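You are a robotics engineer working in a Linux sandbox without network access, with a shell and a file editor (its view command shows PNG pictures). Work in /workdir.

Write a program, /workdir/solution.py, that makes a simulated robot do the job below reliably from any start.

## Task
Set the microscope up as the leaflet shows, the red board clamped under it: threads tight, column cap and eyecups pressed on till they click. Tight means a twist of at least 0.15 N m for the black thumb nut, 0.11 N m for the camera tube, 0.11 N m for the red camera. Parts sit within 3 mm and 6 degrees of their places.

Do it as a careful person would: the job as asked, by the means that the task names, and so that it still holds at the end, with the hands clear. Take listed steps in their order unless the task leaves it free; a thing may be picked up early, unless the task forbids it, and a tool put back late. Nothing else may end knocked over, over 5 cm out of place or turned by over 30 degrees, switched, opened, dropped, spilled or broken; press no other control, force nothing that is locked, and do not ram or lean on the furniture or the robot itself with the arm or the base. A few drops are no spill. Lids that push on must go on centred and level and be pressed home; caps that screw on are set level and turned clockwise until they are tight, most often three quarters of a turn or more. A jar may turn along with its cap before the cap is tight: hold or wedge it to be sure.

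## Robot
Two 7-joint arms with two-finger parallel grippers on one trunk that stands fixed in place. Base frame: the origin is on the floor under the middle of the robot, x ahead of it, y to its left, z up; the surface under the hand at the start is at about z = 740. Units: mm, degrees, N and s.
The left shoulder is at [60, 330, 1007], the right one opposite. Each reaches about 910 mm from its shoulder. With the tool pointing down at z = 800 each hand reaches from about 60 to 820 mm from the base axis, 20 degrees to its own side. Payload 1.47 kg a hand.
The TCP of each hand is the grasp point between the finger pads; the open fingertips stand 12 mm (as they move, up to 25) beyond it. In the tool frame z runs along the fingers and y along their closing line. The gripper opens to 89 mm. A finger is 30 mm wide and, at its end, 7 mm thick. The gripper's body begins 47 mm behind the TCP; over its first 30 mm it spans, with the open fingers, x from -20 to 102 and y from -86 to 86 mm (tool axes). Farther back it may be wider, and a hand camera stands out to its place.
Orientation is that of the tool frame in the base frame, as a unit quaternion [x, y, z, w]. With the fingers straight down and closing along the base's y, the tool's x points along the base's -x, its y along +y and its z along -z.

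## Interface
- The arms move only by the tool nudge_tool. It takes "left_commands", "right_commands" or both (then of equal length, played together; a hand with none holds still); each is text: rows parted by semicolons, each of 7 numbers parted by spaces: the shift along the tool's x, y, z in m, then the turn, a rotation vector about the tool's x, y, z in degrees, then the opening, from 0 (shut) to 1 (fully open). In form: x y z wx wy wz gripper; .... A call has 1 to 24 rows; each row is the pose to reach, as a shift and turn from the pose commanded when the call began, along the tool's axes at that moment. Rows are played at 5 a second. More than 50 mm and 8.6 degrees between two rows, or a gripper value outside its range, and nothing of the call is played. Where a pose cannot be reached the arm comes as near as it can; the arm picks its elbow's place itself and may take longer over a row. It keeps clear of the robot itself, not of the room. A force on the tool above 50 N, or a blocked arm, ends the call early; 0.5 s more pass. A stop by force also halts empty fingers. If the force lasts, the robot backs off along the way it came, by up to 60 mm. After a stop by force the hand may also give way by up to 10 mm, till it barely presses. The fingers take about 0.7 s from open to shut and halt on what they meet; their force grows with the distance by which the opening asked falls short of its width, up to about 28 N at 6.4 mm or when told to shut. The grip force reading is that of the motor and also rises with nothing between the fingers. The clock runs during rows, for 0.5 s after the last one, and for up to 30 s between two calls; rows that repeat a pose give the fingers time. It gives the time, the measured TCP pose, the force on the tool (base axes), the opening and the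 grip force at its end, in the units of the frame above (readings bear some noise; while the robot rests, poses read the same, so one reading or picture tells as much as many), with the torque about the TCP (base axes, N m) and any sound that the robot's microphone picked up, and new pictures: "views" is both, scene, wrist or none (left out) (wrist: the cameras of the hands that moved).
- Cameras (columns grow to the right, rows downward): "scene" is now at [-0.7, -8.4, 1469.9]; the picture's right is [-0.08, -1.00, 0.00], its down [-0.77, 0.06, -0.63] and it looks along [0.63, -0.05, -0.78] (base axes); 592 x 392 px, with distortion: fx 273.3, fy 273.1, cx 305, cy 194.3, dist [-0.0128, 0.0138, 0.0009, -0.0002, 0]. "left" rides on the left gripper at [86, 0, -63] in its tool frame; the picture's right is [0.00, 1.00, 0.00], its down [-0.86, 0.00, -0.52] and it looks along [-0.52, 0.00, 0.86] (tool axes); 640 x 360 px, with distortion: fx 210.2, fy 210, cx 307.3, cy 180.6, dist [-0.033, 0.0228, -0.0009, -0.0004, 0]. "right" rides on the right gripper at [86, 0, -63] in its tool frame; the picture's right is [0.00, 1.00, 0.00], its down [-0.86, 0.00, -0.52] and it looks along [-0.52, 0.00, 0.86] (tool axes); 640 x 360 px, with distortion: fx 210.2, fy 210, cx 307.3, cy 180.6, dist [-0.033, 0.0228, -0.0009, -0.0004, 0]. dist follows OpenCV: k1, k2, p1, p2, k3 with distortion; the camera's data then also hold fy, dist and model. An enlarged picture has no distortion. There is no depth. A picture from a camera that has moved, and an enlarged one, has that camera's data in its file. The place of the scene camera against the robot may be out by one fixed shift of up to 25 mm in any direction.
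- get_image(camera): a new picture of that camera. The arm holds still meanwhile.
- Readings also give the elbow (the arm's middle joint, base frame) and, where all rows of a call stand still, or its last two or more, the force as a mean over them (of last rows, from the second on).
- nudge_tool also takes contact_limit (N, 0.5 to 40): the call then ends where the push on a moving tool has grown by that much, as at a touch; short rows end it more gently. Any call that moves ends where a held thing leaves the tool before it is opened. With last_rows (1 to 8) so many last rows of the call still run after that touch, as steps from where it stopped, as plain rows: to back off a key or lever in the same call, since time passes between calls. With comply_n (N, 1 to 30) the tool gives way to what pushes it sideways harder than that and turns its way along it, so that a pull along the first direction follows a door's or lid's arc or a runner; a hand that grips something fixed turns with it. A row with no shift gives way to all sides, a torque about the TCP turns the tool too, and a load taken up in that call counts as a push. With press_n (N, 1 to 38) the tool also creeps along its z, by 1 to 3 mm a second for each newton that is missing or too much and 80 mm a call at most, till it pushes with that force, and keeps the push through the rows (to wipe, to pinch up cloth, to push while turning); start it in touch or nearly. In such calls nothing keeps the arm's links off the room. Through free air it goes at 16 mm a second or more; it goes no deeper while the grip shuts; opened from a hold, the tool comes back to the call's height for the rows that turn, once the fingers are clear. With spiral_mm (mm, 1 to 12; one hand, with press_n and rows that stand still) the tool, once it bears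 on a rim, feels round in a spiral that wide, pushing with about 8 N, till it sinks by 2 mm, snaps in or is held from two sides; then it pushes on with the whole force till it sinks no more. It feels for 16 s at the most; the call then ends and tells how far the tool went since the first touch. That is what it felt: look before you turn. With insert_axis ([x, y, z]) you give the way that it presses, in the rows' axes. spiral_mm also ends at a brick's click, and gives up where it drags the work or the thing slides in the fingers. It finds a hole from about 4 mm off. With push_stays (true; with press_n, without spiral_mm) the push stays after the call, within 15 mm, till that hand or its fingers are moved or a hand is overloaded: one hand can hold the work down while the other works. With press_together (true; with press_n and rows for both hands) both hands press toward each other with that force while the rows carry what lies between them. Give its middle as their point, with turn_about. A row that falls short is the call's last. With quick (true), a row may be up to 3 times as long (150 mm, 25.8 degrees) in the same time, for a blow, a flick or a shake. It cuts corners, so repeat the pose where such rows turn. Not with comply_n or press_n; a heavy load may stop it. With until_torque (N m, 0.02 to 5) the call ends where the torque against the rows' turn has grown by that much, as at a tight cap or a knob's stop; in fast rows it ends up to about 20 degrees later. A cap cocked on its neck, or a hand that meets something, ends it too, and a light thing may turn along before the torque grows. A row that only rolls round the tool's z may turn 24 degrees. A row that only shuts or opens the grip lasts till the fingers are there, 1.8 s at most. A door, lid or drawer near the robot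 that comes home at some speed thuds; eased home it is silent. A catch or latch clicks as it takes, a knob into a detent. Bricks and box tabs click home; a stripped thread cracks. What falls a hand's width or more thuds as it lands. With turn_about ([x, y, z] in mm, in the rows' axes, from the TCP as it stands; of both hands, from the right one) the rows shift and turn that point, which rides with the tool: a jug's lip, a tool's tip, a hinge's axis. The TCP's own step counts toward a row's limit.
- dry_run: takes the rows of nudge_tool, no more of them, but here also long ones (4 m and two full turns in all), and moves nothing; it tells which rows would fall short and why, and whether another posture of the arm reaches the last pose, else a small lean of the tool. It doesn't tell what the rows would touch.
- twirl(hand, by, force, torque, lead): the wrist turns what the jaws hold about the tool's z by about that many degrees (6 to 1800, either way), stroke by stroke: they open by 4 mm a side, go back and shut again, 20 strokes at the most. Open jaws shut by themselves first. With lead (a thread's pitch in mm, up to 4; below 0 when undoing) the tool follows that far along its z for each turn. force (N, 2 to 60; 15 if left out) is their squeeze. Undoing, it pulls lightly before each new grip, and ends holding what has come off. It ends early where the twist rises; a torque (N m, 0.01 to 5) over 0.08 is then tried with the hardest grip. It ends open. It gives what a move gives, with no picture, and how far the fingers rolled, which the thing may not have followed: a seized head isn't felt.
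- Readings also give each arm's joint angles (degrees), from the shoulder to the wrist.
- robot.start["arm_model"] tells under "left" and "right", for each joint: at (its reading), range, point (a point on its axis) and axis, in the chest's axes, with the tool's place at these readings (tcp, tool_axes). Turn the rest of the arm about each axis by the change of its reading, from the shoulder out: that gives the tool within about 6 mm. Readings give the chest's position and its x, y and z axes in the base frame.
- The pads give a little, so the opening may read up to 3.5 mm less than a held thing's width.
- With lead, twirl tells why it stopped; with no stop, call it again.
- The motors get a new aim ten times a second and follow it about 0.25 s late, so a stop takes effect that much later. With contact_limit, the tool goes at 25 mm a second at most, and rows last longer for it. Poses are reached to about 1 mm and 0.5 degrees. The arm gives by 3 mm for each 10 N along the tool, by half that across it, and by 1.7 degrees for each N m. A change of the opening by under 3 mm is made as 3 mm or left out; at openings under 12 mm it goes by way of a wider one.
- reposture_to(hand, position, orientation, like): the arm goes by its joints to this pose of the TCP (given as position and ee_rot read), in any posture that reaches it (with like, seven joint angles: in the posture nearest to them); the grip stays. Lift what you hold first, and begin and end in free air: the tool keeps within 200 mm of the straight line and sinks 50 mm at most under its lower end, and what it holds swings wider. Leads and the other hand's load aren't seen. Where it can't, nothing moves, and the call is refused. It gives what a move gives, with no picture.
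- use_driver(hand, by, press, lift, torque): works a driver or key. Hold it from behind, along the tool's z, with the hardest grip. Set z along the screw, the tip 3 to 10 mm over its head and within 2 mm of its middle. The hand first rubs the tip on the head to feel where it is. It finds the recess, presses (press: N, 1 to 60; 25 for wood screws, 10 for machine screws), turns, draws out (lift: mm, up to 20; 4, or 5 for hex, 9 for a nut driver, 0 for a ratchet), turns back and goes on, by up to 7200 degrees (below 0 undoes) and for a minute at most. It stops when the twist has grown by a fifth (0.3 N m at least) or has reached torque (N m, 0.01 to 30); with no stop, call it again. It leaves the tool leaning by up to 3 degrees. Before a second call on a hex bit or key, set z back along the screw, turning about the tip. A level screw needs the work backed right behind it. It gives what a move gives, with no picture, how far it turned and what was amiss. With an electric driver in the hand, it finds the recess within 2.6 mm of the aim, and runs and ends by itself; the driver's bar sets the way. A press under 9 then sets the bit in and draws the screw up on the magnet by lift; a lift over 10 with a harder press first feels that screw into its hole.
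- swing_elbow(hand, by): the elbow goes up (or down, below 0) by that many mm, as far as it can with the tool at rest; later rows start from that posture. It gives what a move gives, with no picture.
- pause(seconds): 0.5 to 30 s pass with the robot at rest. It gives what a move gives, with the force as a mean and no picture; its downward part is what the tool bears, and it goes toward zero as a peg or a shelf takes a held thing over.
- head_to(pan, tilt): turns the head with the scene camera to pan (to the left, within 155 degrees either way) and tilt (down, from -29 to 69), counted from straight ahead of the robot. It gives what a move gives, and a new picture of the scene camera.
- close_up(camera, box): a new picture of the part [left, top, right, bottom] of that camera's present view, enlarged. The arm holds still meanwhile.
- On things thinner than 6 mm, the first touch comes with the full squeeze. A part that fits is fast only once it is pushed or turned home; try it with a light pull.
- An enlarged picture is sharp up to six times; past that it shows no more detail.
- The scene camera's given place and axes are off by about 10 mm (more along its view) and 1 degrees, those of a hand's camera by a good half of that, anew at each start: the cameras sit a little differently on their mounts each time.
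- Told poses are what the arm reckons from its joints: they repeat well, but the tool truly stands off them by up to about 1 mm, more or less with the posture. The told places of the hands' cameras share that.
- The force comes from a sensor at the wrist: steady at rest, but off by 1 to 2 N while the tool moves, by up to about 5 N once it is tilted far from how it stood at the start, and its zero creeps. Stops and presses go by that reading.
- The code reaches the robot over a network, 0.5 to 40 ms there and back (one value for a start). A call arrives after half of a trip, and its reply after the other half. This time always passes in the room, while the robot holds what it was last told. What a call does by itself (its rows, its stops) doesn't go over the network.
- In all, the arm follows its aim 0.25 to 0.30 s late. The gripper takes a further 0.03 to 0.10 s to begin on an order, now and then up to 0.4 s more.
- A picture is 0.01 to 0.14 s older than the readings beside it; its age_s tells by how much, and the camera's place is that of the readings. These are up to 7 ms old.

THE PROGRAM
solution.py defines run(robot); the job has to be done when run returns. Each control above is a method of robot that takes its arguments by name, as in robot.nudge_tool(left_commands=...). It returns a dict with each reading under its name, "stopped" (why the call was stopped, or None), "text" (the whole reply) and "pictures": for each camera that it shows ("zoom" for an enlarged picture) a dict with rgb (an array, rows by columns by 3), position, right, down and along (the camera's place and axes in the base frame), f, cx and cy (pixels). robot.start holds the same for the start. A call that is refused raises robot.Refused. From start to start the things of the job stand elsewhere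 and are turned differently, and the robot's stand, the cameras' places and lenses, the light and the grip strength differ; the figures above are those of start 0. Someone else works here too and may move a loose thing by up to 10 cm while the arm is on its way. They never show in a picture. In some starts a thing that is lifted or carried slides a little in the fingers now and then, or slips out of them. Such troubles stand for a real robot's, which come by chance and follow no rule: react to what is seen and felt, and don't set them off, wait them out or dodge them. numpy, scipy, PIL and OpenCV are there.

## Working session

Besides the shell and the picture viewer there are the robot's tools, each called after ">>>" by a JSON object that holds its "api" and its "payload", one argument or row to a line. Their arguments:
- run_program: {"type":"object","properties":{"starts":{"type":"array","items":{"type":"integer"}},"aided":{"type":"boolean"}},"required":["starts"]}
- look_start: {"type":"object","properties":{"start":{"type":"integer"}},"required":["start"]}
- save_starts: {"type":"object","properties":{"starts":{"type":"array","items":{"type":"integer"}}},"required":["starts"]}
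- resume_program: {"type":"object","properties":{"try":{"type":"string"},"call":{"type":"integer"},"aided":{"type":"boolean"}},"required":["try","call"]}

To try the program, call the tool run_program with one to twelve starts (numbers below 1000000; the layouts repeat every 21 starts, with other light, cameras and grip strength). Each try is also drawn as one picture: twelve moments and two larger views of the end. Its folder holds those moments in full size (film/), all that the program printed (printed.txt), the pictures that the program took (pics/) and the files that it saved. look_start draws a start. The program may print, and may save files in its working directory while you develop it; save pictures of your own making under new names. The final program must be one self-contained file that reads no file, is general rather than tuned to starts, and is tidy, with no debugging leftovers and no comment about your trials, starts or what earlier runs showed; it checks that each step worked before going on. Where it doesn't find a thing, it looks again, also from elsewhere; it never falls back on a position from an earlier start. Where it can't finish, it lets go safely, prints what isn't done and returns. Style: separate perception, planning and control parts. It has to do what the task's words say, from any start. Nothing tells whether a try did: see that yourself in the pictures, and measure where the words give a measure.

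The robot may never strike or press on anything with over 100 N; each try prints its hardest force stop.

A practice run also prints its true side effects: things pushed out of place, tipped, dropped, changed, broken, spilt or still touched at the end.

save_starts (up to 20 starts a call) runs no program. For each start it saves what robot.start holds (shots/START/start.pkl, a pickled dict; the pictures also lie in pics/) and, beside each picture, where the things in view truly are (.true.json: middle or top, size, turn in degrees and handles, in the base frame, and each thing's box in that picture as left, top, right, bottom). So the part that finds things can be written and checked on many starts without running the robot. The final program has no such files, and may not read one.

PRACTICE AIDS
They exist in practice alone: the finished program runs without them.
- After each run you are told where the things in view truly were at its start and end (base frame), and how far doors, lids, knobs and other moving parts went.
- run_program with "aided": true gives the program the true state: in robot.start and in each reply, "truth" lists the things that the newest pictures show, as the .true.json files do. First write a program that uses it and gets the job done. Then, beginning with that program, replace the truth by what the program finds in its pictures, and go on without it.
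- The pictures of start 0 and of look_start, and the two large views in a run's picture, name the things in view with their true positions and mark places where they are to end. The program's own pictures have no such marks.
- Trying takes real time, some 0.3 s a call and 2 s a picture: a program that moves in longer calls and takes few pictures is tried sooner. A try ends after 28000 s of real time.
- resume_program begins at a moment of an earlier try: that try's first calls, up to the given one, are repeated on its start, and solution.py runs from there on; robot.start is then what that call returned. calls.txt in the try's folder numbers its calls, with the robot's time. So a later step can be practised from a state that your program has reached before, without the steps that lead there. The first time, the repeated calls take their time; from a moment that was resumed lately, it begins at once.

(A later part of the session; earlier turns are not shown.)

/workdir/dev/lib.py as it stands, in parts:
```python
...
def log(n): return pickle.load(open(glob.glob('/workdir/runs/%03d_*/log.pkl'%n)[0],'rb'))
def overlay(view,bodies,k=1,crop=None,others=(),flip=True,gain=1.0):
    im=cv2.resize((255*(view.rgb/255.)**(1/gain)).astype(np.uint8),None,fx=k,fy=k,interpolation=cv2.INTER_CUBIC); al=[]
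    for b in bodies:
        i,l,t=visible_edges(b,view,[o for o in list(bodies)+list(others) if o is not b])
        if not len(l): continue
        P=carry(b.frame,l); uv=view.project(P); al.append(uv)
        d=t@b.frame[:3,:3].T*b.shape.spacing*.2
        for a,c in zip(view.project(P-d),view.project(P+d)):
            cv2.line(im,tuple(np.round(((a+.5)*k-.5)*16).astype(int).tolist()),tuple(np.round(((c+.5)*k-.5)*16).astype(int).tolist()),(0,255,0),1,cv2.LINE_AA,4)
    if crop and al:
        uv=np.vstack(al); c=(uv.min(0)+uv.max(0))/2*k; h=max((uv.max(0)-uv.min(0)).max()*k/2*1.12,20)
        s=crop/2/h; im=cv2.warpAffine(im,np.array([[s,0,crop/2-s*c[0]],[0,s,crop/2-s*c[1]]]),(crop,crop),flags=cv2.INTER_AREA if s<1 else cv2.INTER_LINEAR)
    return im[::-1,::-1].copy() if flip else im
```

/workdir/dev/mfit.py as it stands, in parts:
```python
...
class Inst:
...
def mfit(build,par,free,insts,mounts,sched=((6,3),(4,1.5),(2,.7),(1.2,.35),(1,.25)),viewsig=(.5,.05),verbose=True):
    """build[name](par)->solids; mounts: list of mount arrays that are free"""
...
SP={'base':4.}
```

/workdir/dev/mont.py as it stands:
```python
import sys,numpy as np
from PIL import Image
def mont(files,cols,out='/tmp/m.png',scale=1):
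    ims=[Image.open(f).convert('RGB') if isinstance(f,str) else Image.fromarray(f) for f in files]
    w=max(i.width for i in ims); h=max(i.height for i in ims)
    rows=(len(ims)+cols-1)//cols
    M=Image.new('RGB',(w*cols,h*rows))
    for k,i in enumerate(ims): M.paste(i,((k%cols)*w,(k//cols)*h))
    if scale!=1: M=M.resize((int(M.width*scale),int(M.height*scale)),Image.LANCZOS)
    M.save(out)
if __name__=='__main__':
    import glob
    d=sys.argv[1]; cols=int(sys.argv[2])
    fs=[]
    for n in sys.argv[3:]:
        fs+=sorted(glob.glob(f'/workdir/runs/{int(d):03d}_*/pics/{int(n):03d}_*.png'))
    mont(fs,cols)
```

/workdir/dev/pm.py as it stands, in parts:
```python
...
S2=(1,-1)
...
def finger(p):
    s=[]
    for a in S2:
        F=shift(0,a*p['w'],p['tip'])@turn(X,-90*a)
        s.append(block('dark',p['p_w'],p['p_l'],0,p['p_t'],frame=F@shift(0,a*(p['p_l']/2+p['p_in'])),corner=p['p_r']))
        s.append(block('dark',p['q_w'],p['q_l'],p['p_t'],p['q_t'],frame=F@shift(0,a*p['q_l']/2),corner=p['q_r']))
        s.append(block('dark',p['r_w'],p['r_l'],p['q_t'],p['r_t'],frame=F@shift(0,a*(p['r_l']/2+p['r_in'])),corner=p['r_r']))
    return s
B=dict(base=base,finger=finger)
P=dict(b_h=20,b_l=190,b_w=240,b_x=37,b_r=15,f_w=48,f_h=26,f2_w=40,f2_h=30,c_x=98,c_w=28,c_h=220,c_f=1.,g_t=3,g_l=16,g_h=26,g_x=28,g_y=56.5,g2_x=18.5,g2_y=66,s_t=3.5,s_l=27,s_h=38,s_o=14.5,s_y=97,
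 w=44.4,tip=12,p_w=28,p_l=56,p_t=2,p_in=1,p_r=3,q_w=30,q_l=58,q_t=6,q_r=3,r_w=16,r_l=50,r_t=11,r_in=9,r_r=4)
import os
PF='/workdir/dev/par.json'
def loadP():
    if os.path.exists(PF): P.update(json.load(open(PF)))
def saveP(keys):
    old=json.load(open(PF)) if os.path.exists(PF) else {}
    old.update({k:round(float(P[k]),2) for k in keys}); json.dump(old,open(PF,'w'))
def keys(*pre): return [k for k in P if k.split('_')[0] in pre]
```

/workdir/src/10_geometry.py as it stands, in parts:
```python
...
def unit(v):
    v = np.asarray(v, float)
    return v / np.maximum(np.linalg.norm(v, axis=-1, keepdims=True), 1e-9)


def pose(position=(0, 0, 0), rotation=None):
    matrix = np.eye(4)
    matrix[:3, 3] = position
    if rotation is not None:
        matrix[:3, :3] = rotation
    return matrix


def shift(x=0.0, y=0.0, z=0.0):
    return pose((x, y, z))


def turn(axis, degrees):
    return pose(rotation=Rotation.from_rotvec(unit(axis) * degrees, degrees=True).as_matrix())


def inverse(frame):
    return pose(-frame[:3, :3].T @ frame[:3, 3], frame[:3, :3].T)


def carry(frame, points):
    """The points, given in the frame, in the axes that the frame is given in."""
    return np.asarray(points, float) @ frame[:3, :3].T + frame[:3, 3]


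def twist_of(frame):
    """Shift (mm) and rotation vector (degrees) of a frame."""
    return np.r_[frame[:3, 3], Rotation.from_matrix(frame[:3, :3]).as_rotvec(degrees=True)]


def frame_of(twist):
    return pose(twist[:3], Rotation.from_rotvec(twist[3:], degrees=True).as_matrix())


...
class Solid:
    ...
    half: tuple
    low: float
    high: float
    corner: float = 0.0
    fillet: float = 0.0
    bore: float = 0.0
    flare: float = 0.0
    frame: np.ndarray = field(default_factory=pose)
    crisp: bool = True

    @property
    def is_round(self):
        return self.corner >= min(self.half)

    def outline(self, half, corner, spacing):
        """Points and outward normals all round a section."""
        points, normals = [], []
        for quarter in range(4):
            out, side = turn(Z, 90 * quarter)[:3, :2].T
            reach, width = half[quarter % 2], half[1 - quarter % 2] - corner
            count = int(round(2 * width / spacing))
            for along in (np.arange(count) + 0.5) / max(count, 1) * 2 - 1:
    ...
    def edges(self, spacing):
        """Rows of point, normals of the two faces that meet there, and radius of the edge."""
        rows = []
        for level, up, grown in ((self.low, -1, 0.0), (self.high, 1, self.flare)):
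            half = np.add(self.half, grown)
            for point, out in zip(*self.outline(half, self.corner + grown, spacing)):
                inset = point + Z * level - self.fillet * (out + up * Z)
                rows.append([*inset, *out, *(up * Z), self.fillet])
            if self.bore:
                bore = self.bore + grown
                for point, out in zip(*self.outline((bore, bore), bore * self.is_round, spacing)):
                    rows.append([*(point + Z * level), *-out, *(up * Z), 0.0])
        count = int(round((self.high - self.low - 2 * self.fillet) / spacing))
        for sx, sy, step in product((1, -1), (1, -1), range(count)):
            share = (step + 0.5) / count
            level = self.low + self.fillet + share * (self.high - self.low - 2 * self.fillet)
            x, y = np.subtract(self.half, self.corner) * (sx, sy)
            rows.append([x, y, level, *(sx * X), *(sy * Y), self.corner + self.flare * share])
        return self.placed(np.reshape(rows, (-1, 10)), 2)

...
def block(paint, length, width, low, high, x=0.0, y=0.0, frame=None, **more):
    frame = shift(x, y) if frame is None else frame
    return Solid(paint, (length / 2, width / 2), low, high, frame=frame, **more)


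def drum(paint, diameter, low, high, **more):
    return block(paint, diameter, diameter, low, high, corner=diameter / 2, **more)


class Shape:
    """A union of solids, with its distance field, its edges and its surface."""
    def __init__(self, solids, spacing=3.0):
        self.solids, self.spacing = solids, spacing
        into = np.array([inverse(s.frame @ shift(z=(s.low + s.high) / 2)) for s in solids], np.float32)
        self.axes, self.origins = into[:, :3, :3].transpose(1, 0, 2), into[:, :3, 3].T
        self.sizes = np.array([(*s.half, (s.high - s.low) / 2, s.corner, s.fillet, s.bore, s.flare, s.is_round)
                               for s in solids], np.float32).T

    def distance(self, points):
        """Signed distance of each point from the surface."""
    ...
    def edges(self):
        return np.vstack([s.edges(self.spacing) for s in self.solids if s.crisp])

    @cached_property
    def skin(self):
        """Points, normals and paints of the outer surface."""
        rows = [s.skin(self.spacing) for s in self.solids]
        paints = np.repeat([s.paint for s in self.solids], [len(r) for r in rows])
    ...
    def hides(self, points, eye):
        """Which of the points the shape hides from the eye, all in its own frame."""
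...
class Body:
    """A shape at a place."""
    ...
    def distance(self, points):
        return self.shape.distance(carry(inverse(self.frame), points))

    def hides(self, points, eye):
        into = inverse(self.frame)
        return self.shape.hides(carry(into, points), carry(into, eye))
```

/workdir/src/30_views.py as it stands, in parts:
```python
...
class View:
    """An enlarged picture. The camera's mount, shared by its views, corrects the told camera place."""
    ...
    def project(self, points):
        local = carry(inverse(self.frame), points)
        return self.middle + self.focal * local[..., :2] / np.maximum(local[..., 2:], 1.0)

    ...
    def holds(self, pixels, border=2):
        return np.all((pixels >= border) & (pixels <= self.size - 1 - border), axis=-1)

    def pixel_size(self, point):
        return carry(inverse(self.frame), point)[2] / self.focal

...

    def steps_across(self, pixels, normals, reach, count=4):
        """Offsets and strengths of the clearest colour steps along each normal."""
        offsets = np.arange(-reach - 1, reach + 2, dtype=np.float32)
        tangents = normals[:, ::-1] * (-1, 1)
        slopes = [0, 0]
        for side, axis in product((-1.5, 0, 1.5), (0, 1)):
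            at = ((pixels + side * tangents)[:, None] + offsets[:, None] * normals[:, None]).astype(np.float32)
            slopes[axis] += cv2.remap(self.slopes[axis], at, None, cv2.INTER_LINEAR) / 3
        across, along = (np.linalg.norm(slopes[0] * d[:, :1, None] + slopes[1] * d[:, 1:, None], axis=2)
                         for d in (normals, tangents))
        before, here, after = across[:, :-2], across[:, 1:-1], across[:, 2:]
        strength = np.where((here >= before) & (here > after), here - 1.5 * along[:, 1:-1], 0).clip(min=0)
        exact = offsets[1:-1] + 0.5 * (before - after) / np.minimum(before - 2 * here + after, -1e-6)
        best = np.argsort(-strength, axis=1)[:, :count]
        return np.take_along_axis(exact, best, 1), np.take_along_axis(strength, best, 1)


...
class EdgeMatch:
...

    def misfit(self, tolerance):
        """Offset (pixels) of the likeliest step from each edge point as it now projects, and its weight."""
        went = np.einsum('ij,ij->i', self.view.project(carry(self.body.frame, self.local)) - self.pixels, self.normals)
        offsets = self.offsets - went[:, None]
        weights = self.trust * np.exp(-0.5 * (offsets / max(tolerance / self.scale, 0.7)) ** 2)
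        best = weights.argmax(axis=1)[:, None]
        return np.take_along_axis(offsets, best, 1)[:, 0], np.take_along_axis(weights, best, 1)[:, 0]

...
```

View /tmp/m.png

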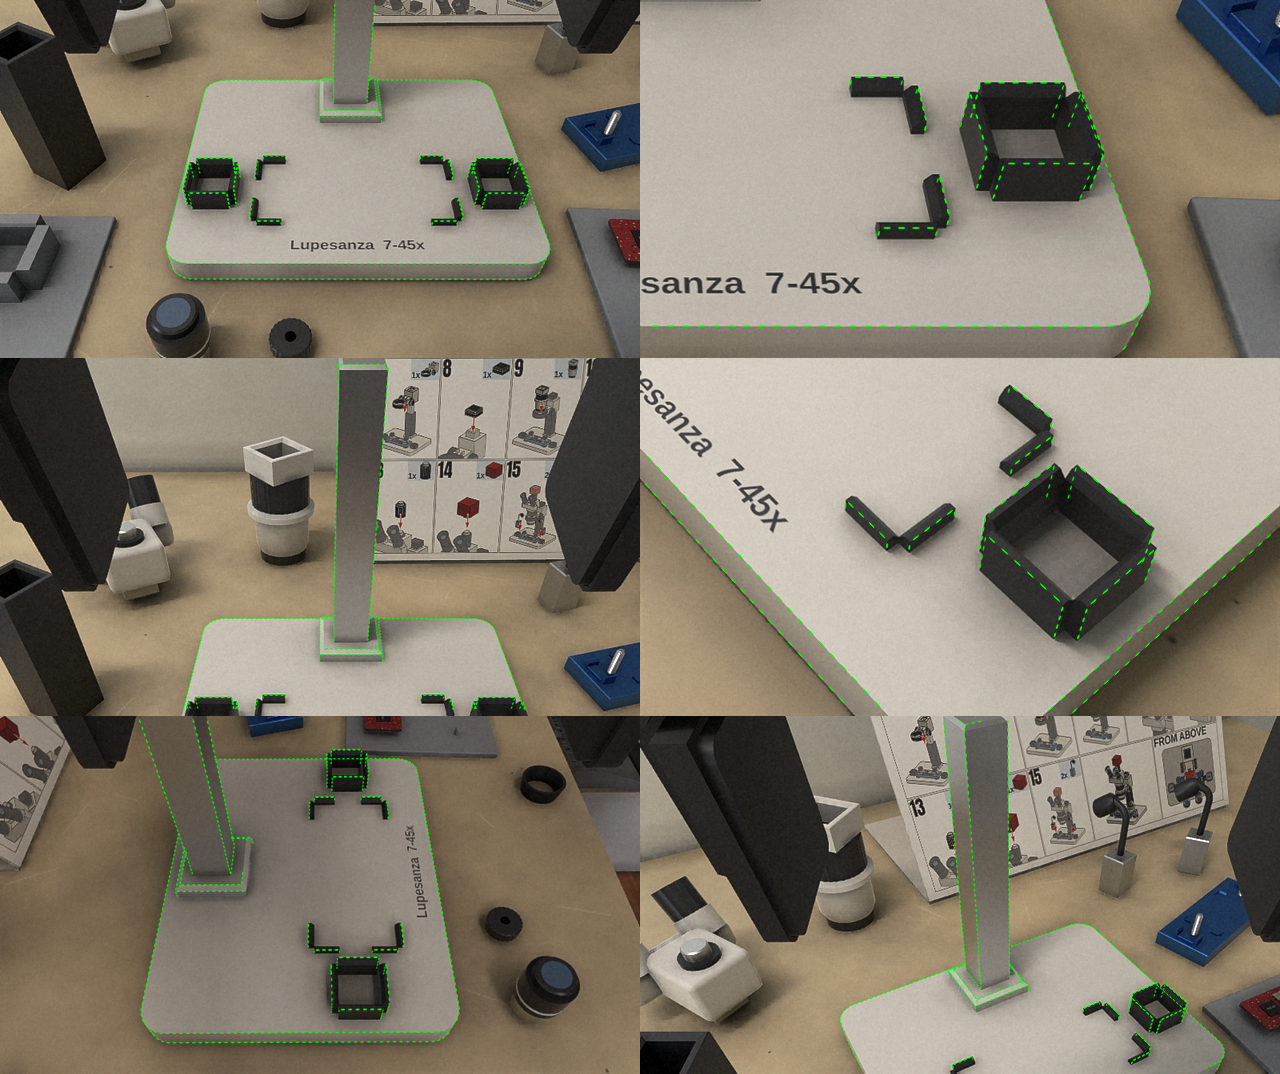

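```bash
cd /workdir/src; python3 - <<'EOF'
import re
s=open('10_geometry.py').read()
s=s.replace('''        return np.vstack([s.edges(self.spacing) for s in self.solids if s.crisp])
''','''        return np.vstack([s.edges(self.spacing) for s in self.solids if s.crisp])

    @cached_property
    def edge_paints(self):
        return np.concatenate([np.full(len(s.edges(self.spacing)), s.paint) for s in self.solids if s.crisp])
''')
open('10_geometry.py','w').write(s)
s=open('30_views.py').read()
a=s.index('    def steps_across'); b=s.index('    def misfit')
s=s[:a]+'''    def steps_across(self, pixels, normals, reach):
        """Offset and strength of the colour step at each pixel along each normal, and the rise in brightness."""
        offsets = np.arange(-reach - 1, reach + 2, dtype=np.float32)
        tangents = normals[:, ::-1] * (-1, 1)
        slopes = [0, 0]
        for side, axis in product((-1.5, 0, 1.5), (0, 1)):
            at = ((pixels + side * tangents)[:, None] + offsets[:, None] * normals[:, None]).astype(np.float32)
            slopes[axis] += cv2.remap(self.slopes[axis], at, None, cv2.INTER_LINEAR) / 3
        rise, along = (slopes[0] * d[:, :1, None] + slopes[1] * d[:, 1:, None] for d in (normals, tangents))
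        across, along = np.linalg.norm(rise, axis=2), np.linalg.norm(along, axis=2)
        before, here, after = across[:, :-2], across[:, 1:-1], across[:, 2:]
        strength = np.where((here >= before) & (here > after), here - 1.5 * along[:, 1:-1], 0).clip(min=0)
        exact = offsets[1:-1] + 0.5 * (before - after) / np.minimum(before - 2 * here + after, -1e-6)
        return exact, strength, rise[:, 1:-1, 0]


def visible_edges(body, view, others=()):
    """Indices, places, tangents and outward normals of the edge points in view, and which are contours."""
    rows = body.shape.edges
    point, first, second, radius = rows[:, :3], rows[:, 3:6], rows[:, 6:9], rows[:, 9]
    sight = unit(carry(inverse(body.frame), view.eye) - point)
    facing = np.array([np.sum(first * sight, axis=1), np.sum(second * sight, axis=1)])
    contour = facing[0] * facing[1] < 0
    crease = (facing.min(axis=0) > 0.15) & (radius < 1.6)
    mix = np.where(contour, np.abs(facing[::-1]), 1.0)
    out = unit(first * mix[0][:, None] + second * mix[1][:, None])
    tangent = np.cross(first, second)
    local = point + radius[:, None] * out
    keep = np.flatnonzero((contour | crease) & (np.abs(np.sum(tangent * sight, axis=1)) < 0.93))
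    keep = keep[view.holds(view.project(carry(body.frame, local[keep])), 4)]
    clear = local + 0.5 * out
    keep = keep[body.shape.distance(clear[keep]) > 0.02]
    for other in (body, *others, *view.cover):
        keep = keep[~other.hides(carry(body.frame, clear[keep]), view.eye)]
    return keep, local[keep], tangent[keep], out[keep], contour[keep]


class EdgeMatch:
    """The colour steps of one view that lie near a body's visible edges."""

    FAINT, CLEAR = 0.035, 0.25

    def __init__(self, body, view, reach, others=()):
        self.body, self.view = body, view
        self.index, self.local, tangents, outward, self.contour = visible_edges(body, view, others)
        self.scale = view.pixel_size(body.centre)
        if not len(self.local):
            return
        self.pixels, along, out = (view.project(carry(body.frame, self.local + 0.2 * way))
                                   for way in (0, tangents, outward))
        self.normals = unit(along - self.pixels)[:, ::-1] * (1, -1)
        self.normals[np.sum(self.normals * (out - self.pixels), axis=1) < 0] *= -1
        offsets, strength, rise = view.steps_across(self.pixels, self.normals, int(np.clip(reach / self.scale, 3, 60)))
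        dark = (body.shape.edge_paints[self.index] == 'dark')[:, None]
        strength[dark & np.where(self.contour[:, None], rise < -0.15, np.abs(rise) > 0.6)] = 0
        best = np.argsort(-strength, axis=1)[:, :5]
        self.offsets, strength = (np.take_along_axis(a, best, 1) for a in (offsets, strength))
        self.trust = np.clip((strength - self.FAINT) / (self.CLEAR - self.FAINT), 0, 1) ** 0.5

'''+s[b:]
open('30_views.py','w').write(s)
s=open('../dev/lib.py').read().replace('i,l,t=visible_edges','i,l,t,_,_=visible_edges'); open('../dev/lib.py','w').write(s)
EOF
cd ../dev; rm par.json; cat > m2.py <<'EOF'
from pm import *
L=log(6); M,F=pickle.load(open('/tmp/M6.pkl','rb'))
V=[View(p,M[p['cam']]) for p in L]
P.update(b_h=16,b_x=35,b_r=16,f_h=23,f2_w=42,f2_h=26,c_x=97,c_w=26,c_h=213,g_t=4,g_h=21,g_x=28.5,g2_y=66.5,s_l=25,s_t=4,s_h=32,s_o=14.5,s_y=96)
I=Inst('base',F,[V[i] for i in range(20,36)],sig=(30,30,.1,.1,.1,30))
fr=[k for k in keys('b','f','f2','c','g','g2','s') if k not in('c_f','b_w')]
mfit(B,P,[],[I],[M['left'],M['right']],sched=((5,2),(3,1)))
mfit(B,P,fr,[I],[M['left'],M['right']],sched=((3,1),(2,.7),(1.2,.35),(1,.25)))
CAM=pose([86,0,-63],np.array([[0,1,0],[-0.8567,0,-0.5157],[-0.5157,0,0.8567]]).T)
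for i in (7,14,20,24,33):
    p=L[i]; h=p['cam']; T=pose(p['state'][h+'_position'],Rotation.from_quat(p['state'][h+'_ee_rot']).as_matrix())
    print(twist_of(inverse(T)@View(p,pose()).told),p['state'][h+'_grip_width'],p['f'],p['cx'],p['cy'],p['box'])
print(twist_of(CAM))
SP['finger']=1.5
ims=[]
for i in (7,8,14,15):
    ims.append(overlay(V[i],[Body(Shape(finger(P),1.5),View(L[i],pose()).told@inverse(CAM))],flip=False,gain=2))
mont(ims,2)
pickle.dump((M,I.frame),open('/tmp/M6.pkl','wb')); saveP(fr)
EOF
python3 m2.py
```

```text
base [603.09 -39.14 740.01   0.05  -0.15   0.23] q [0.76 0.33]
mount [ 6.62 -2.79  6.59 -0.14 -0.1   0.07]
mount [ 2.32 -0.52 -0.99  0.69  0.36 -0.09]
view dev rms [0.19 0.38 0.21 0.02 0.01 0.  ]
b_h=16.54(0.16) b_l=189.98(0.17) b_x=34.96(0.10) b_r=16.40(0.26) f_w=48.21(0.20) f_h=23.43(0.25) f2_w=41.82(0.25) f2_h=26.45(0.26) c_x=97.05(0.12) c_w=25.98(0.08) c_h=212.30(0.33) g_t=2.90(0.14) g_l=15.92(0.18) g_h=21.23(0.21) g_x=29.07(0.09) g_y=56.44(0.13) g2_x=18.45(0.13) g2_y=66.96(0.09) s_t=3.42(0.13) s_l=24.81(0.15) s_h=32.21(0.20) s_o=14.66(0.06) s_y=95.96(0.07)
base [602.98 -39.07 740.     0.05  -0.1    0.17] q [0.67 0.12]
mount [ 7.   -3.42  6.55 -0.25 -0.16  0.12]
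mount [ 2.44 -1.51 -0.84  0.54  0.34 -0.06]
view dev rms [0.23 0.4  0.29 0.02 0.01 0.01]
[ 86.    -0.4  -62.6  -24.46 -24.41  87.46] 88.7 655.7 718.9 -60.7 [80, 200, 280, 313]
[ 85.48   0.17 -62.07 -24.49 -24.33  87.48] 88.7 655.7 718.9 -60.7 [80, 200, 280, 313]
[ 85.89  -0.14 -62.65 -24.46 -24.34  87.56] 88.7 539.8 320.5 180.4 [np.float64(184.04027800604314), np.float64(110.81378728868451), np.float64(429.5773381462614), np.float64(248.92838361755724)]
[ 85.84   0.3  -62.14 -24.48 -24.38  87.5 ] 88.7 539.4 320.5 182.9 [np.float64(183.98128441626665), np.float64(109.96967893255346), np.float64(429.9080485398777), np.float64(248.30348375208473)]
[ 86.1    0.45 -62.26 -24.41 -24.32  87.46] 88.7 539.8 319.2 180.4 [np.float64(184.66713921080114), np.float64(110.59416334730979), np.float64(430.3437272666125), np.float64(248.78724412870366)]
[ 86.     0.   -63.   -24.33 -24.33  87.59]
```

View /tmp/m.png

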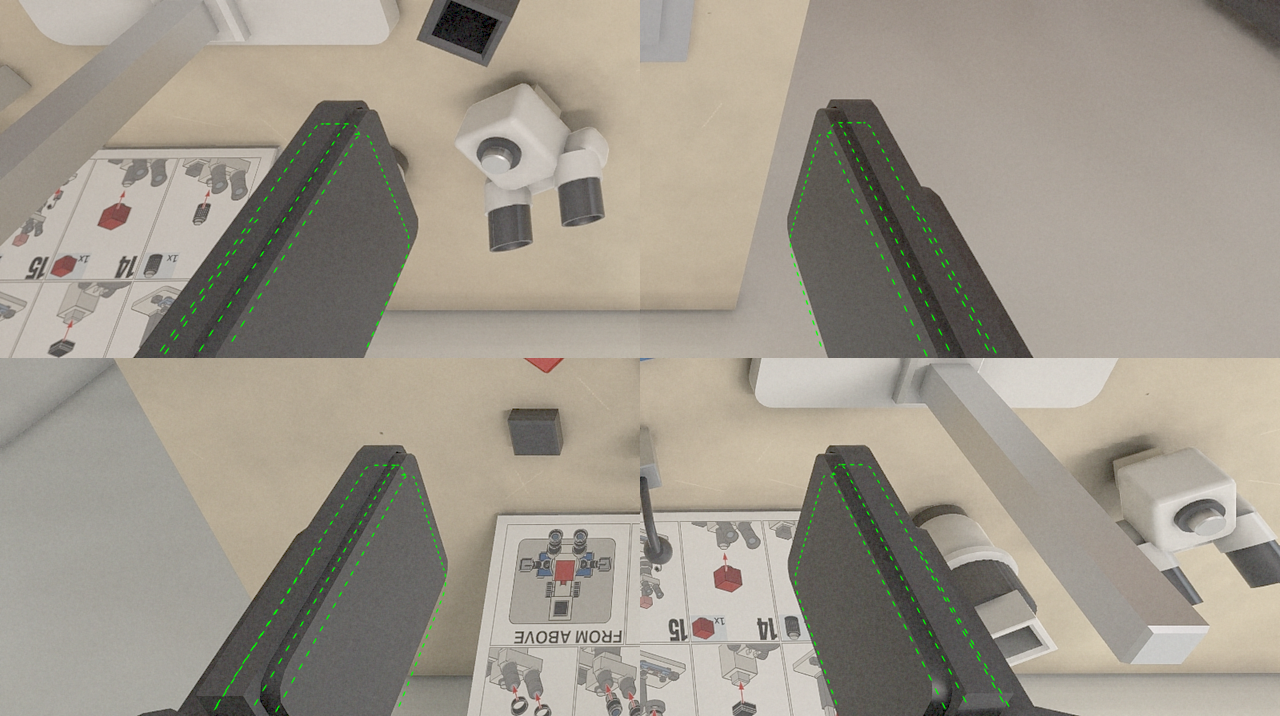

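```bash
cd /workdir/dev; cat > m3.py <<'EOF'
from pm import *
tw=[]
for s in range(20):
    d=pickle.load(open(f'/workdir/shots/{s}/start.pkl','rb'))
    for h in('left','right'):
        T=pose(d[h+'_position'],Rotation.from_quat(d[h+'_ee_rot']).as_matrix())
        tw.append(twist_of(inverse(T)@View(d['pictures'][h],pose()).told))
print(np.round(np.mean(tw,0),3).tolist(),np.std(tw,0))
CAM=frame_of(np.mean(tw,0)); print(CAM[:3,:3].round(4).tolist(), np.degrees(np.arctan2(-CAM[0,2],CAM[2,2])))
loadP()
L=log(6); M,F=pickle.load(open('/tmp/M6.pkl','rb'))
V=[View(p,M[p['cam']]) for p in L]
P.update(q_w=32,p_w=30,r_w=18)
SP['finger']=1.5
CAM=pose([86,0,-62.6],CAM[:3,:3])
I=[Inst('base',F,[V[i] for i in range(20,36)],sig=(30,30,.1,.1,.1,30))]
for a,b in((7,8),(14,15)):
    for k in(a,b): V[k].rigid=True
    I.append(Inst('finger',V[a].told@inverse(CAM),[V[a],V[b]],sig=(.01,)*6))
I.append(Inst('finger',pose(L[49]['state']['right_position'],Rotation.from_quat(L[49]['state']['right_ee_rot']).as_matrix()),[V[49]],sig=(3,3,3,.1,.1,.1)))
I.append(Inst('finger',pose(L[53]['state']['right_position'],Rotation.from_quat(L[53]['state']['right_ee_rot']).as_matrix()),[V[53]],sig=(3,3,3,.1,.1,.1)))
fr=[k for k in keys('p','q','r')]
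mfit(B,P,[],I,[M['left'],M['right']],sched=((4,2),(3,1)))
mfit(B,P,fr,I,[M['left'],M['right']],sched=((2,.7),(1.2,.35),(1,.25),(.6,.12)))
mont([overlay(V[i],[I[k].body],flip=False,gain=2) for i,k in((7,1),(15,2),(49,3),(53,4))],2)
pickle.dump((M,I[0].frame),open('/tmp/M6b.pkl','wb')); saveP(fr)
EOF
python3 m3.py
```

```text
[86.173, -0.031, -62.258, -24.39, -24.403, 87.585] [0.53 0.49 0.37 0.06 0.06 0.08]
[[-0.0002, -0.856, -0.517], [1.0, -0.0001, -0.0002], [0.0001, -0.517, 0.856]] 31.131799370399687

base [602.96 -39.07 740.08   0.05  -0.12   0.16] q [0.74 0.32]
finger [ 519.87  299.6  1050.49   -0.19  179.94    0.01] q [0.74 0.54]
finger [ 520.65 -300.06 1050.01   -0.38  179.86    0.12] q [0.68 0.59]
finger [ 430.85 -151.53 1047.96   -0.51  179.88   -0.18] q [0.46 0.57]
finger [ 431.57 -149.84 1048.45  126.75  127.48   -0.18] q [0.35 0.6 ]
mount [ 6.73 -1.34  5.64  0.   -0.13  0.13]
mount [ 2.91 -0.02 -1.53  0.72  0.29 -0.03]
view dev rms [0.16 0.34 0.21 0.02 0.01 0.  ]
p_w=29.35(0.11) p_l=56.55(0.73) p_t=2.05(0.10) p_in=-1.71(0.16) p_r=2.97(0.37) q_w=31.72(0.27) q_l=56.20(0.56) q_t=7.00(0.11) q_r=-1.05(0.42) r_w=17.52(0.40) r_l=51.21(1.03) r_t=11.73(0.18) r_in=7.49(0.39) r_r=3.70(1.52)
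base [603.02 -38.95 740.06   0.01  -0.1    0.14] q [0.66 0.13]
finger [ 519.87  299.6  1050.49   -0.19  179.94    0.01] q [0.77 0.03]
finger [ 520.65 -300.06 1050.01   -0.38  179.86    0.12] q [0.61 0.03]
finger [ 430.61 -150.96 1048.6    -0.58  179.88   -0.19] q [0.36 0.11]
finger [ 431.38 -152.04 1049.19  126.75  127.48   -0.18] q [0.27 0.09]
mount [ 6.71 -2.17  6.27 -0.12 -0.17  0.13]
mount [ 3.17 -0.47 -0.8   0.65  0.27 -0.04]
view dev rms [0.23 0.41 0.3  0.02 0.02 0.01]
```

View /tmp/m.png

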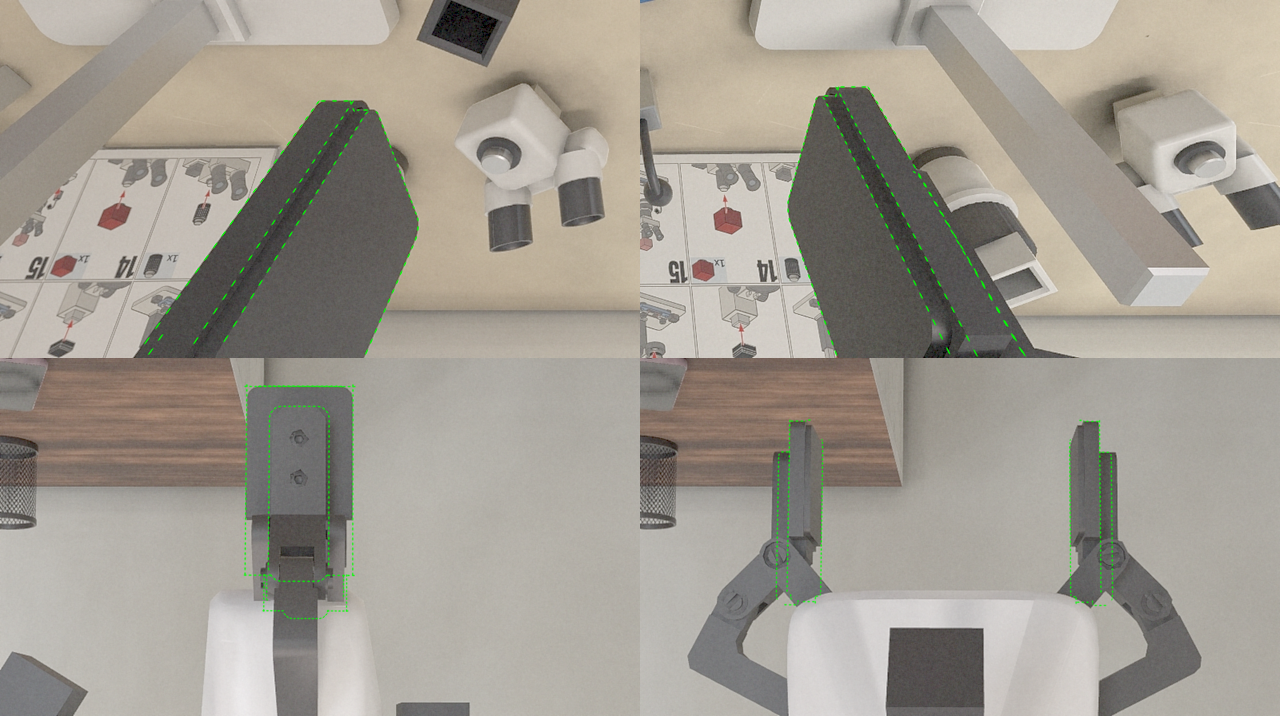

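```bash
cd /workdir/dev; cat > m3.py <<'EOF'
from pm import *
loadP()
L=log(6); M,F=pickle.load(open('/tmp/M6b.pkl','rb'))
V=[View(p,M[p['cam']]) for p in L]
P.update(q_w=32,p_w=30,r_w=18,tip=13.5,p_in=1,q_l=40,p_l=38,q_r=4,p_r=3,r_l=36,r_in=7.5,r_r=4)
SP['finger']=1.
CAM=shift(86.17,0,-62.26)@turn(Y,-31.13)@turn(Z,90)
I=[Inst('base',F,[V[i] for i in range(20,36)],sig=(30,30,.1,.1,.1,30))]
for a,b in((7,8),(14,15)):
    for k in(a,b): V[k].rigid=True
    I.append(Inst('finger',V[a].told@inverse(CAM),[V[a],V[b]],sig=(.01,)*6))
I.append(Inst('finger',pose(L[49]['state']['right_position'],Rotation.from_quat(L[49]['state']['right_ee_rot']).as_matrix()),[V[49]],sig=(3,3,3,.1,.1,.1)))
I.append(Inst('finger',pose(L[53]['state']['right_position'],Rotation.from_quat(L[53]['state']['right_ee_rot']).as_matrix()),[V[53]],sig=(3,3,3,.1,.1,.1)))
fr=['tip','p_in','p_t','q_t','r_t','p_w','r_w','r_in','p_r','q_r']
mfit(B,P,['tip'],I,[M['left'],M['right']],sched=((2,.7),(1.2,.35)),verbose=False)
mfit(B,P,fr,I,[M['left'],M['right']],sched=((1,.25),(.6,.12),(.6,.1)))
saveP(keys('p','q','r')+['tip'])
pickle.dump((M,I[0].frame),open('/workdir/dev/M6.pkl','wb'))
# run 5 mounts are found with the parts
EOF
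python3 m3.py
python3 - <<'EOF'
s=open('pm.py').read()
s=s.replace("B=dict(base=base,finger=finger)",'''def holder(p):
    h=p['h_h']; s=[block('blue',p['h_w'],p['h_l'],0,h,fillet=.5)]
    for a in S2:
        s.append(drum('pale',p['h_sd'],h,p['h_sh'],y=a*p['h_sy'],fillet=1.))
        s.append(block('blue',p['h_rw'],p['h_rl'],h,p['h_rh'],y=a*p['h_ry']))
        for b in S2:
            s.append(block('blue',2,p['h_rl'],h,p['h_wh'],x=b*p['h_wx'],y=a*p['h_ry']))
            s.append(block('blue',1.5,8,h,p['h_gh'],x=b*p['h_gx'],y=a*p['h_gy'],crisp=False))
    return s
def board(p):
    return [block('red',p['o_w'],p['o_l'],0,p['o_h'],corner=p['o_r']),block('dark',p['o_c'],p['o_c'],p['o_h'],p['o_ch'],y=p['o_cy']),block('pale',p['o_s'],p['o_s'],p['o_h'],p['o_sh'],y=p['o_sy'],corner=1.5)]
def clamp(p):
    return [block('pale',p['k_w'],p['k_l'],0,p['k_h'],fillet=p['k_f'],bore=p['k_b'],round_bore=True)]
def nut(p):
    return [drum('dark',p['n_hd'],0,p['n_hh'],bore=p['n_b']),drum('dark',p['n_d'],p['n_hh'],p['n_h'],bore=p['n_b'],fillet=p['n_f'])]
def sleeve(p):
    return [block('dark',p['v_w'],p['v_w'],0,p['v_h'],bore=p['v_b'],fillet=.4)]
def cap(p):
    return [block('dark',p['a_w'],p['a_w'],0,p['a_m']),block('dark',p['a_w'],p['a_w'],p['a_m'],p['a_h'],flare=-p['a_c'])]
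def cup(p):
    return [drum('dark',p['u_d'],0,p['u_h'],flare=p['u_f'],bore=p['u_b'])]
def eyep(p):
    return [drum('pale',p['e_bd'],0,p['e_bh'],fillet=1.2),drum('dark',p['e_d'],p['e_bh'],p['e_w0']),drum('pale',p['e_d'],p['e_w0'],p['e_w1']),drum('dark',p['e_d'],p['e_w1'],p['e_m'],fillet=.5),drum('dark',p['e_td'],p['e_m'],p['e_h'],fillet=1.4),drum('grey',p['e_ld'],p['e_h'],p['e_h']+.2)]
def tube(p):
    return [drum('dark',p['t_d'],0,p['t_m'],fillet=.6),drum('pale',p['t_bd'],p['t_m'],p['t_h'],fillet=1.2)]
def cam(p):
    return [drum('pale',p['m_rd'],0,p['m_rh']),block('red',p['m_w'],p['m_w'],p['m_rh'],p['m_h'],corner=p['m_f'],fillet=p['m_f'])]
def lamp(p):
    E=shift(0,0,p['l_n'])@turn(Y,p['l_a'])
    H=shift(p['l_hx'],0,p['l_hz'])@turn(Y,p['l_ha'])
    return [block('pale',p['l_w'],p['l_w'],0,p['l_h'],fillet=p['l_f'],corner=.5),drum('dark',p['l_d'],p['l_h'],p['l_n']),drum('dark',p['l_d'],0,p['l_e'],frame=E,crisp=False),drum('dark',p['l_hd'],-p['l_hl']/2,p['l_hl']/2,frame=H,fillet=2)]
def arm(p):
    s=[block('pale',p['i_w'],p['i_w'],0,p['i_h'],bore=p['i_b'],fillet=.6),block('pale',p['i_nl'],p['i_nw'],p['i_n0'],p['i_n1'],x=-p['i_w']/2-p['i_nl']/2,fillet=.6),
       drum('dark',p['i_rd'],p['i_r0'],p['i_r1'],x=-p['i_rx'],bore=p['i_rb'],fillet=.6)]
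    for a in S2:
        s.append(drum('dark',p['i_kd'],p['i_k0'],p['i_k1'],frame=shift(-p['i_kx'],0,p['i_kz'])@turn(X,90*a),fillet=1.2))
        s.append(block('pale',p['i_ll'],p['i_lw'],p['i_n1'],p['i_lh'],x=-p['i_lx'],y=a*p['i_ly']))
    return s
def zoom(p):
    return [drum('dark',p['z_od'],0,p['z_oh'],fillet=.8),drum('pale',p['z_d'],p['z_oh'],p['z_c0'],fillet=p['z_f']),drum('pale',p['z_cd'],p['z_c0'],p['z_c1'],fillet=.8),
       drum('dark',p['z_gd'],p['z_c1'],p['z_g1']),block('pale',p['z_w'],p['z_w'],p['z_g1'],p['z_h'],bore=p['z_b'],fillet=.3),block('red',p['z_tl'],p['z_tw'],p['z_t0'],p['z_t1'],x=p['z_tx'],fillet=.5)]
def head(p):
    s=[block('pale',p['d_tw'],p['d_tw'],0,p['d_th'],fillet=1.),block('pale',p['d_l'],p['d_w'],p['d_th'],p['d_h'],x=p['d_x'],corner=p['d_f'],fillet=p['d_f']),
       block('pale',p['d_bl'],p['d_bw'],p['d_b0'],p['d_b1'],x=p['d_bx'],corner=p['d_bf'],fillet=p['d_bf']),
       drum('dark',p['d_pd'],p['d_h'],p['d_ph'],x=p['d_px']),drum('pale',p['d_md'],p['d_ph'],p['d_mh'],x=p['d_px'],fillet=1.2)]
    for a in S2:
        F=shift(p['d_ex'],a*p['d_ey'],p['d_ez'])@turn(Y,-p['d_ea'])
        s.append(drum('dark',p['d_ed'],-p['d_el'],0,frame=F,bore=p['d_eb']))
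        s.append(drum('pale',p['d_sd'],-p['d_sl'],-p['d_el'],frame=F,fillet=1.))
    return s
B={k:globals()[k] for k in 'base finger holder board clamp nut sleeve cap cup eyep tube cam lamp arm zoom head'.split()}''')
s=s.replace("import os",'''P.update(h_h=12,h_w=52,h_l=128,h_sd=6,h_sh=35,h_sy=44,h_rw=18,h_rl=9,h_rh=13.6,h_ry=56,h_wh=19,h_wx=9.5,h_gh=14,h_gx=18,h_gy=27,
 o_w=34,o_l=62,o_h=1.6,o_r=3,o_c=14,o_ch=3,o_cy=13,o_s=22,o_sh=4,o_sy=-9, k_w=16,k_l=34,k_h=8,k_f=.8,k_b=4,
 n_hd=15,n_hh=4,n_b=3.2,n_d=23.6,n_h=13,n_f=.8, v_w=38,v_h=110,v_b=15.5, a_w=34,a_m=14,a_h=16,a_c=2, u_d=31,u_h=14,u_f=2.5,u_b=12.5,
 e_bd=23,e_bh=20,e_d=29,e_w0=24.5,e_w1=26.5,e_m=42,e_td=24,e_h=48,e_ld=17, t_d=32,t_m=38,t_bd=20,t_h=45, m_rd=30,m_rh=8,m_w=46,m_h=44,m_f=2.5,
 l_w=24,l_h=36,l_f=1.5,l_d=7,l_n=75,l_a=45,l_e=20,l_hx=24,l_hz=83,l_ha=120,l_hd=18,l_hl=20,
 i_w=52,i_h=60,i_b=15.5,i_nl=36,i_nw=40,i_n0=8,i_n1=40,i_rd=74,i_r0=22,i_r1=40,i_rx=97,i_rb=29,i_kd=34,i_k0=25,i_k1=41,i_kx=42,i_kz=22,i_ll=12,i_lw=4,i_lh=46,i_lx=54,i_ly=7,
 z_od=46,z_oh=10,z_d=54,z_c0=46,z_f=3,z_cd=64,z_c1=52,z_gd=54,z_g1=86,z_w=48,z_h=108,z_b=19.5,z_tl=16,z_tw=9,z_t0=46,z_t1=51,z_tx=38,
 d_tw=34,d_th=16,d_l=60,d_w=52,d_h=54,d_x=8,d_f=5,d_bl=30,d_bw=98,d_b0=20,d_b1=42,d_bx=-28,d_bf=5,d_pd=29,d_ph=58,d_px=18,d_md=19,d_mh=66,d_ex=-46,d_ey=32,d_ez=84,d_ea=25,d_ed=31,d_el=28,d_eb=13,d_sd=35,d_sl=48)
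import os''')
open('pm.py','w').write(s)
s=open('../src/10_geometry.py').read()
s=s.replace('''    crisp: bool = True

    @property
    def is_round(self):
        return self.corner >= min(self.half)
''','''    round_bore: bool = False
    crisp: bool = True
''').replace('self.is_round','self.round_bore').replace('s.is_round','s.round_bore').replace('is_round','round_bore').replace('corner=diameter / 2, **more','corner=diameter / 2, round_bore=True, **more')
s=s.replace('self.corner + grown','max(self.corner + grown, 0)').replace('self.corner + self.flare * share','self.corner + self.flare * share')
open('../src/10_geometry.py','w').write(s)
EOF
cat > m4.py <<'EOF'
from pm import *
loadP()
L=log(5); M={c:pose() for c in('left','right')}
V=[View(p,M[p['cam']]) for p in L]
def vs(n): return [v for v,p in zip(V,L) if p['tag'].split(' ')[0]==n]
fl=(2,2,.05,.05,.05,3)
def at(x,y,z,yaw): return shift(x,y,z)@turn(Z,yaw)
I={n:Inst(n,F,vs(n),fl) for n,F in dict(holder=at(643,-396,740,8),board=at(542,-252,753,-1),clamp=at(540,-399,753,-1),nut=at(631,-208,740,0),cap=at(501,-113,740,-153),cup=at(467,-255,746,0),eyep=at(479,453,740,0),sleeve=at(895,180,740,159)).items()}
I['zoom']=Inst('zoom',at(694,227,740,92),vs('zoom'),fl)
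mfit(B,P,[],list(I.values()),[M['left'],M['right']],sched=((12,6),(8,4),(5,2),(3,1),(2,.5)))
pickle.dump((M,{n:i.frame for n,i in I.items()}),open('M5.pkl','wb'))
mont([overlay(v,[i.body],k=2,crop=300,gain=1.4) for i in I.values() for v in i.views[1:3]],6)
EOF
python3 m4.py
```

```text
tip=15.21(0.25) p_in=1.10(0.14) p_t=1.95(0.04) q_t=6.90(0.05) r_t=11.67(0.21) p_w=29.32(0.09) r_w=17.86(0.57) r_in=7.37(0.32) p_r=3.01(0.30) q_r=3.88(0.23)
base [603.1  -38.95 740.09   0.01  -0.09   0.14] q [0.66 0.13]
finger [ 520.04  299.58 1050.83   -0.18  179.94    0.  ] q [0.77 0.03]
finger [ 520.82 -300.08 1050.35   -0.36  179.86    0.11] q [0.61 0.03]
finger [ 430.51 -153.33 1050.97   -0.6   179.88   -0.18] q [0.35 0.12]
finger [ 430.56 -145.48 1053.03  126.73  127.5    -0.18] q [0.29 0.1 ]
mount [ 6.67 -2.03  6.4  -0.11 -0.17  0.12]
mount [ 3.12 -0.32 -0.67  0.66  0.28 -0.05]
view dev rms [0.25 0.43 0.33 0.02 0.02 0.01]

holder [ 643.88 -395.3   740.02   -0.     -0.03    7.84] q [0.77 0.22]
board [ 542.74 -251.64  753.     -0.     -0.01   -0.82] q [0.9  0.15]
clamp [ 540.9  -398.62  752.99   -0.     -0.     -0.84] q [0.89 0.15]
nut [ 631.82 -207.78  739.99    0.      0.     -0.02] q [0.61 0.28]
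cap [ 501.55 -112.25  739.99    0.      0.   -153.14] q [0.68 0.2 ]
cup [ 467.88 -254.68  745.99   -0.     -0.      0.03] q [0.7  0.23]
eyep [480.04 452.38 740.    -0.    -0.    -5.67] q [0.48 0.46]
sleeve [894.74 180.08 740.01   0.01   0.02 160.23] q [0.81 0.15]
zoom [695.21 226.86 740.     0.04  -0.02  92.87] q [0.49 0.36]
mount [ 2.02 -8.14 -6.46 -0.68 -0.02 -0.31]
mount [ 2.52  8.87 -0.37 -0.56  0.52 -0.03]
view dev rms [0.22 0.5  0.13 0.03 0.01 0.  ]
```

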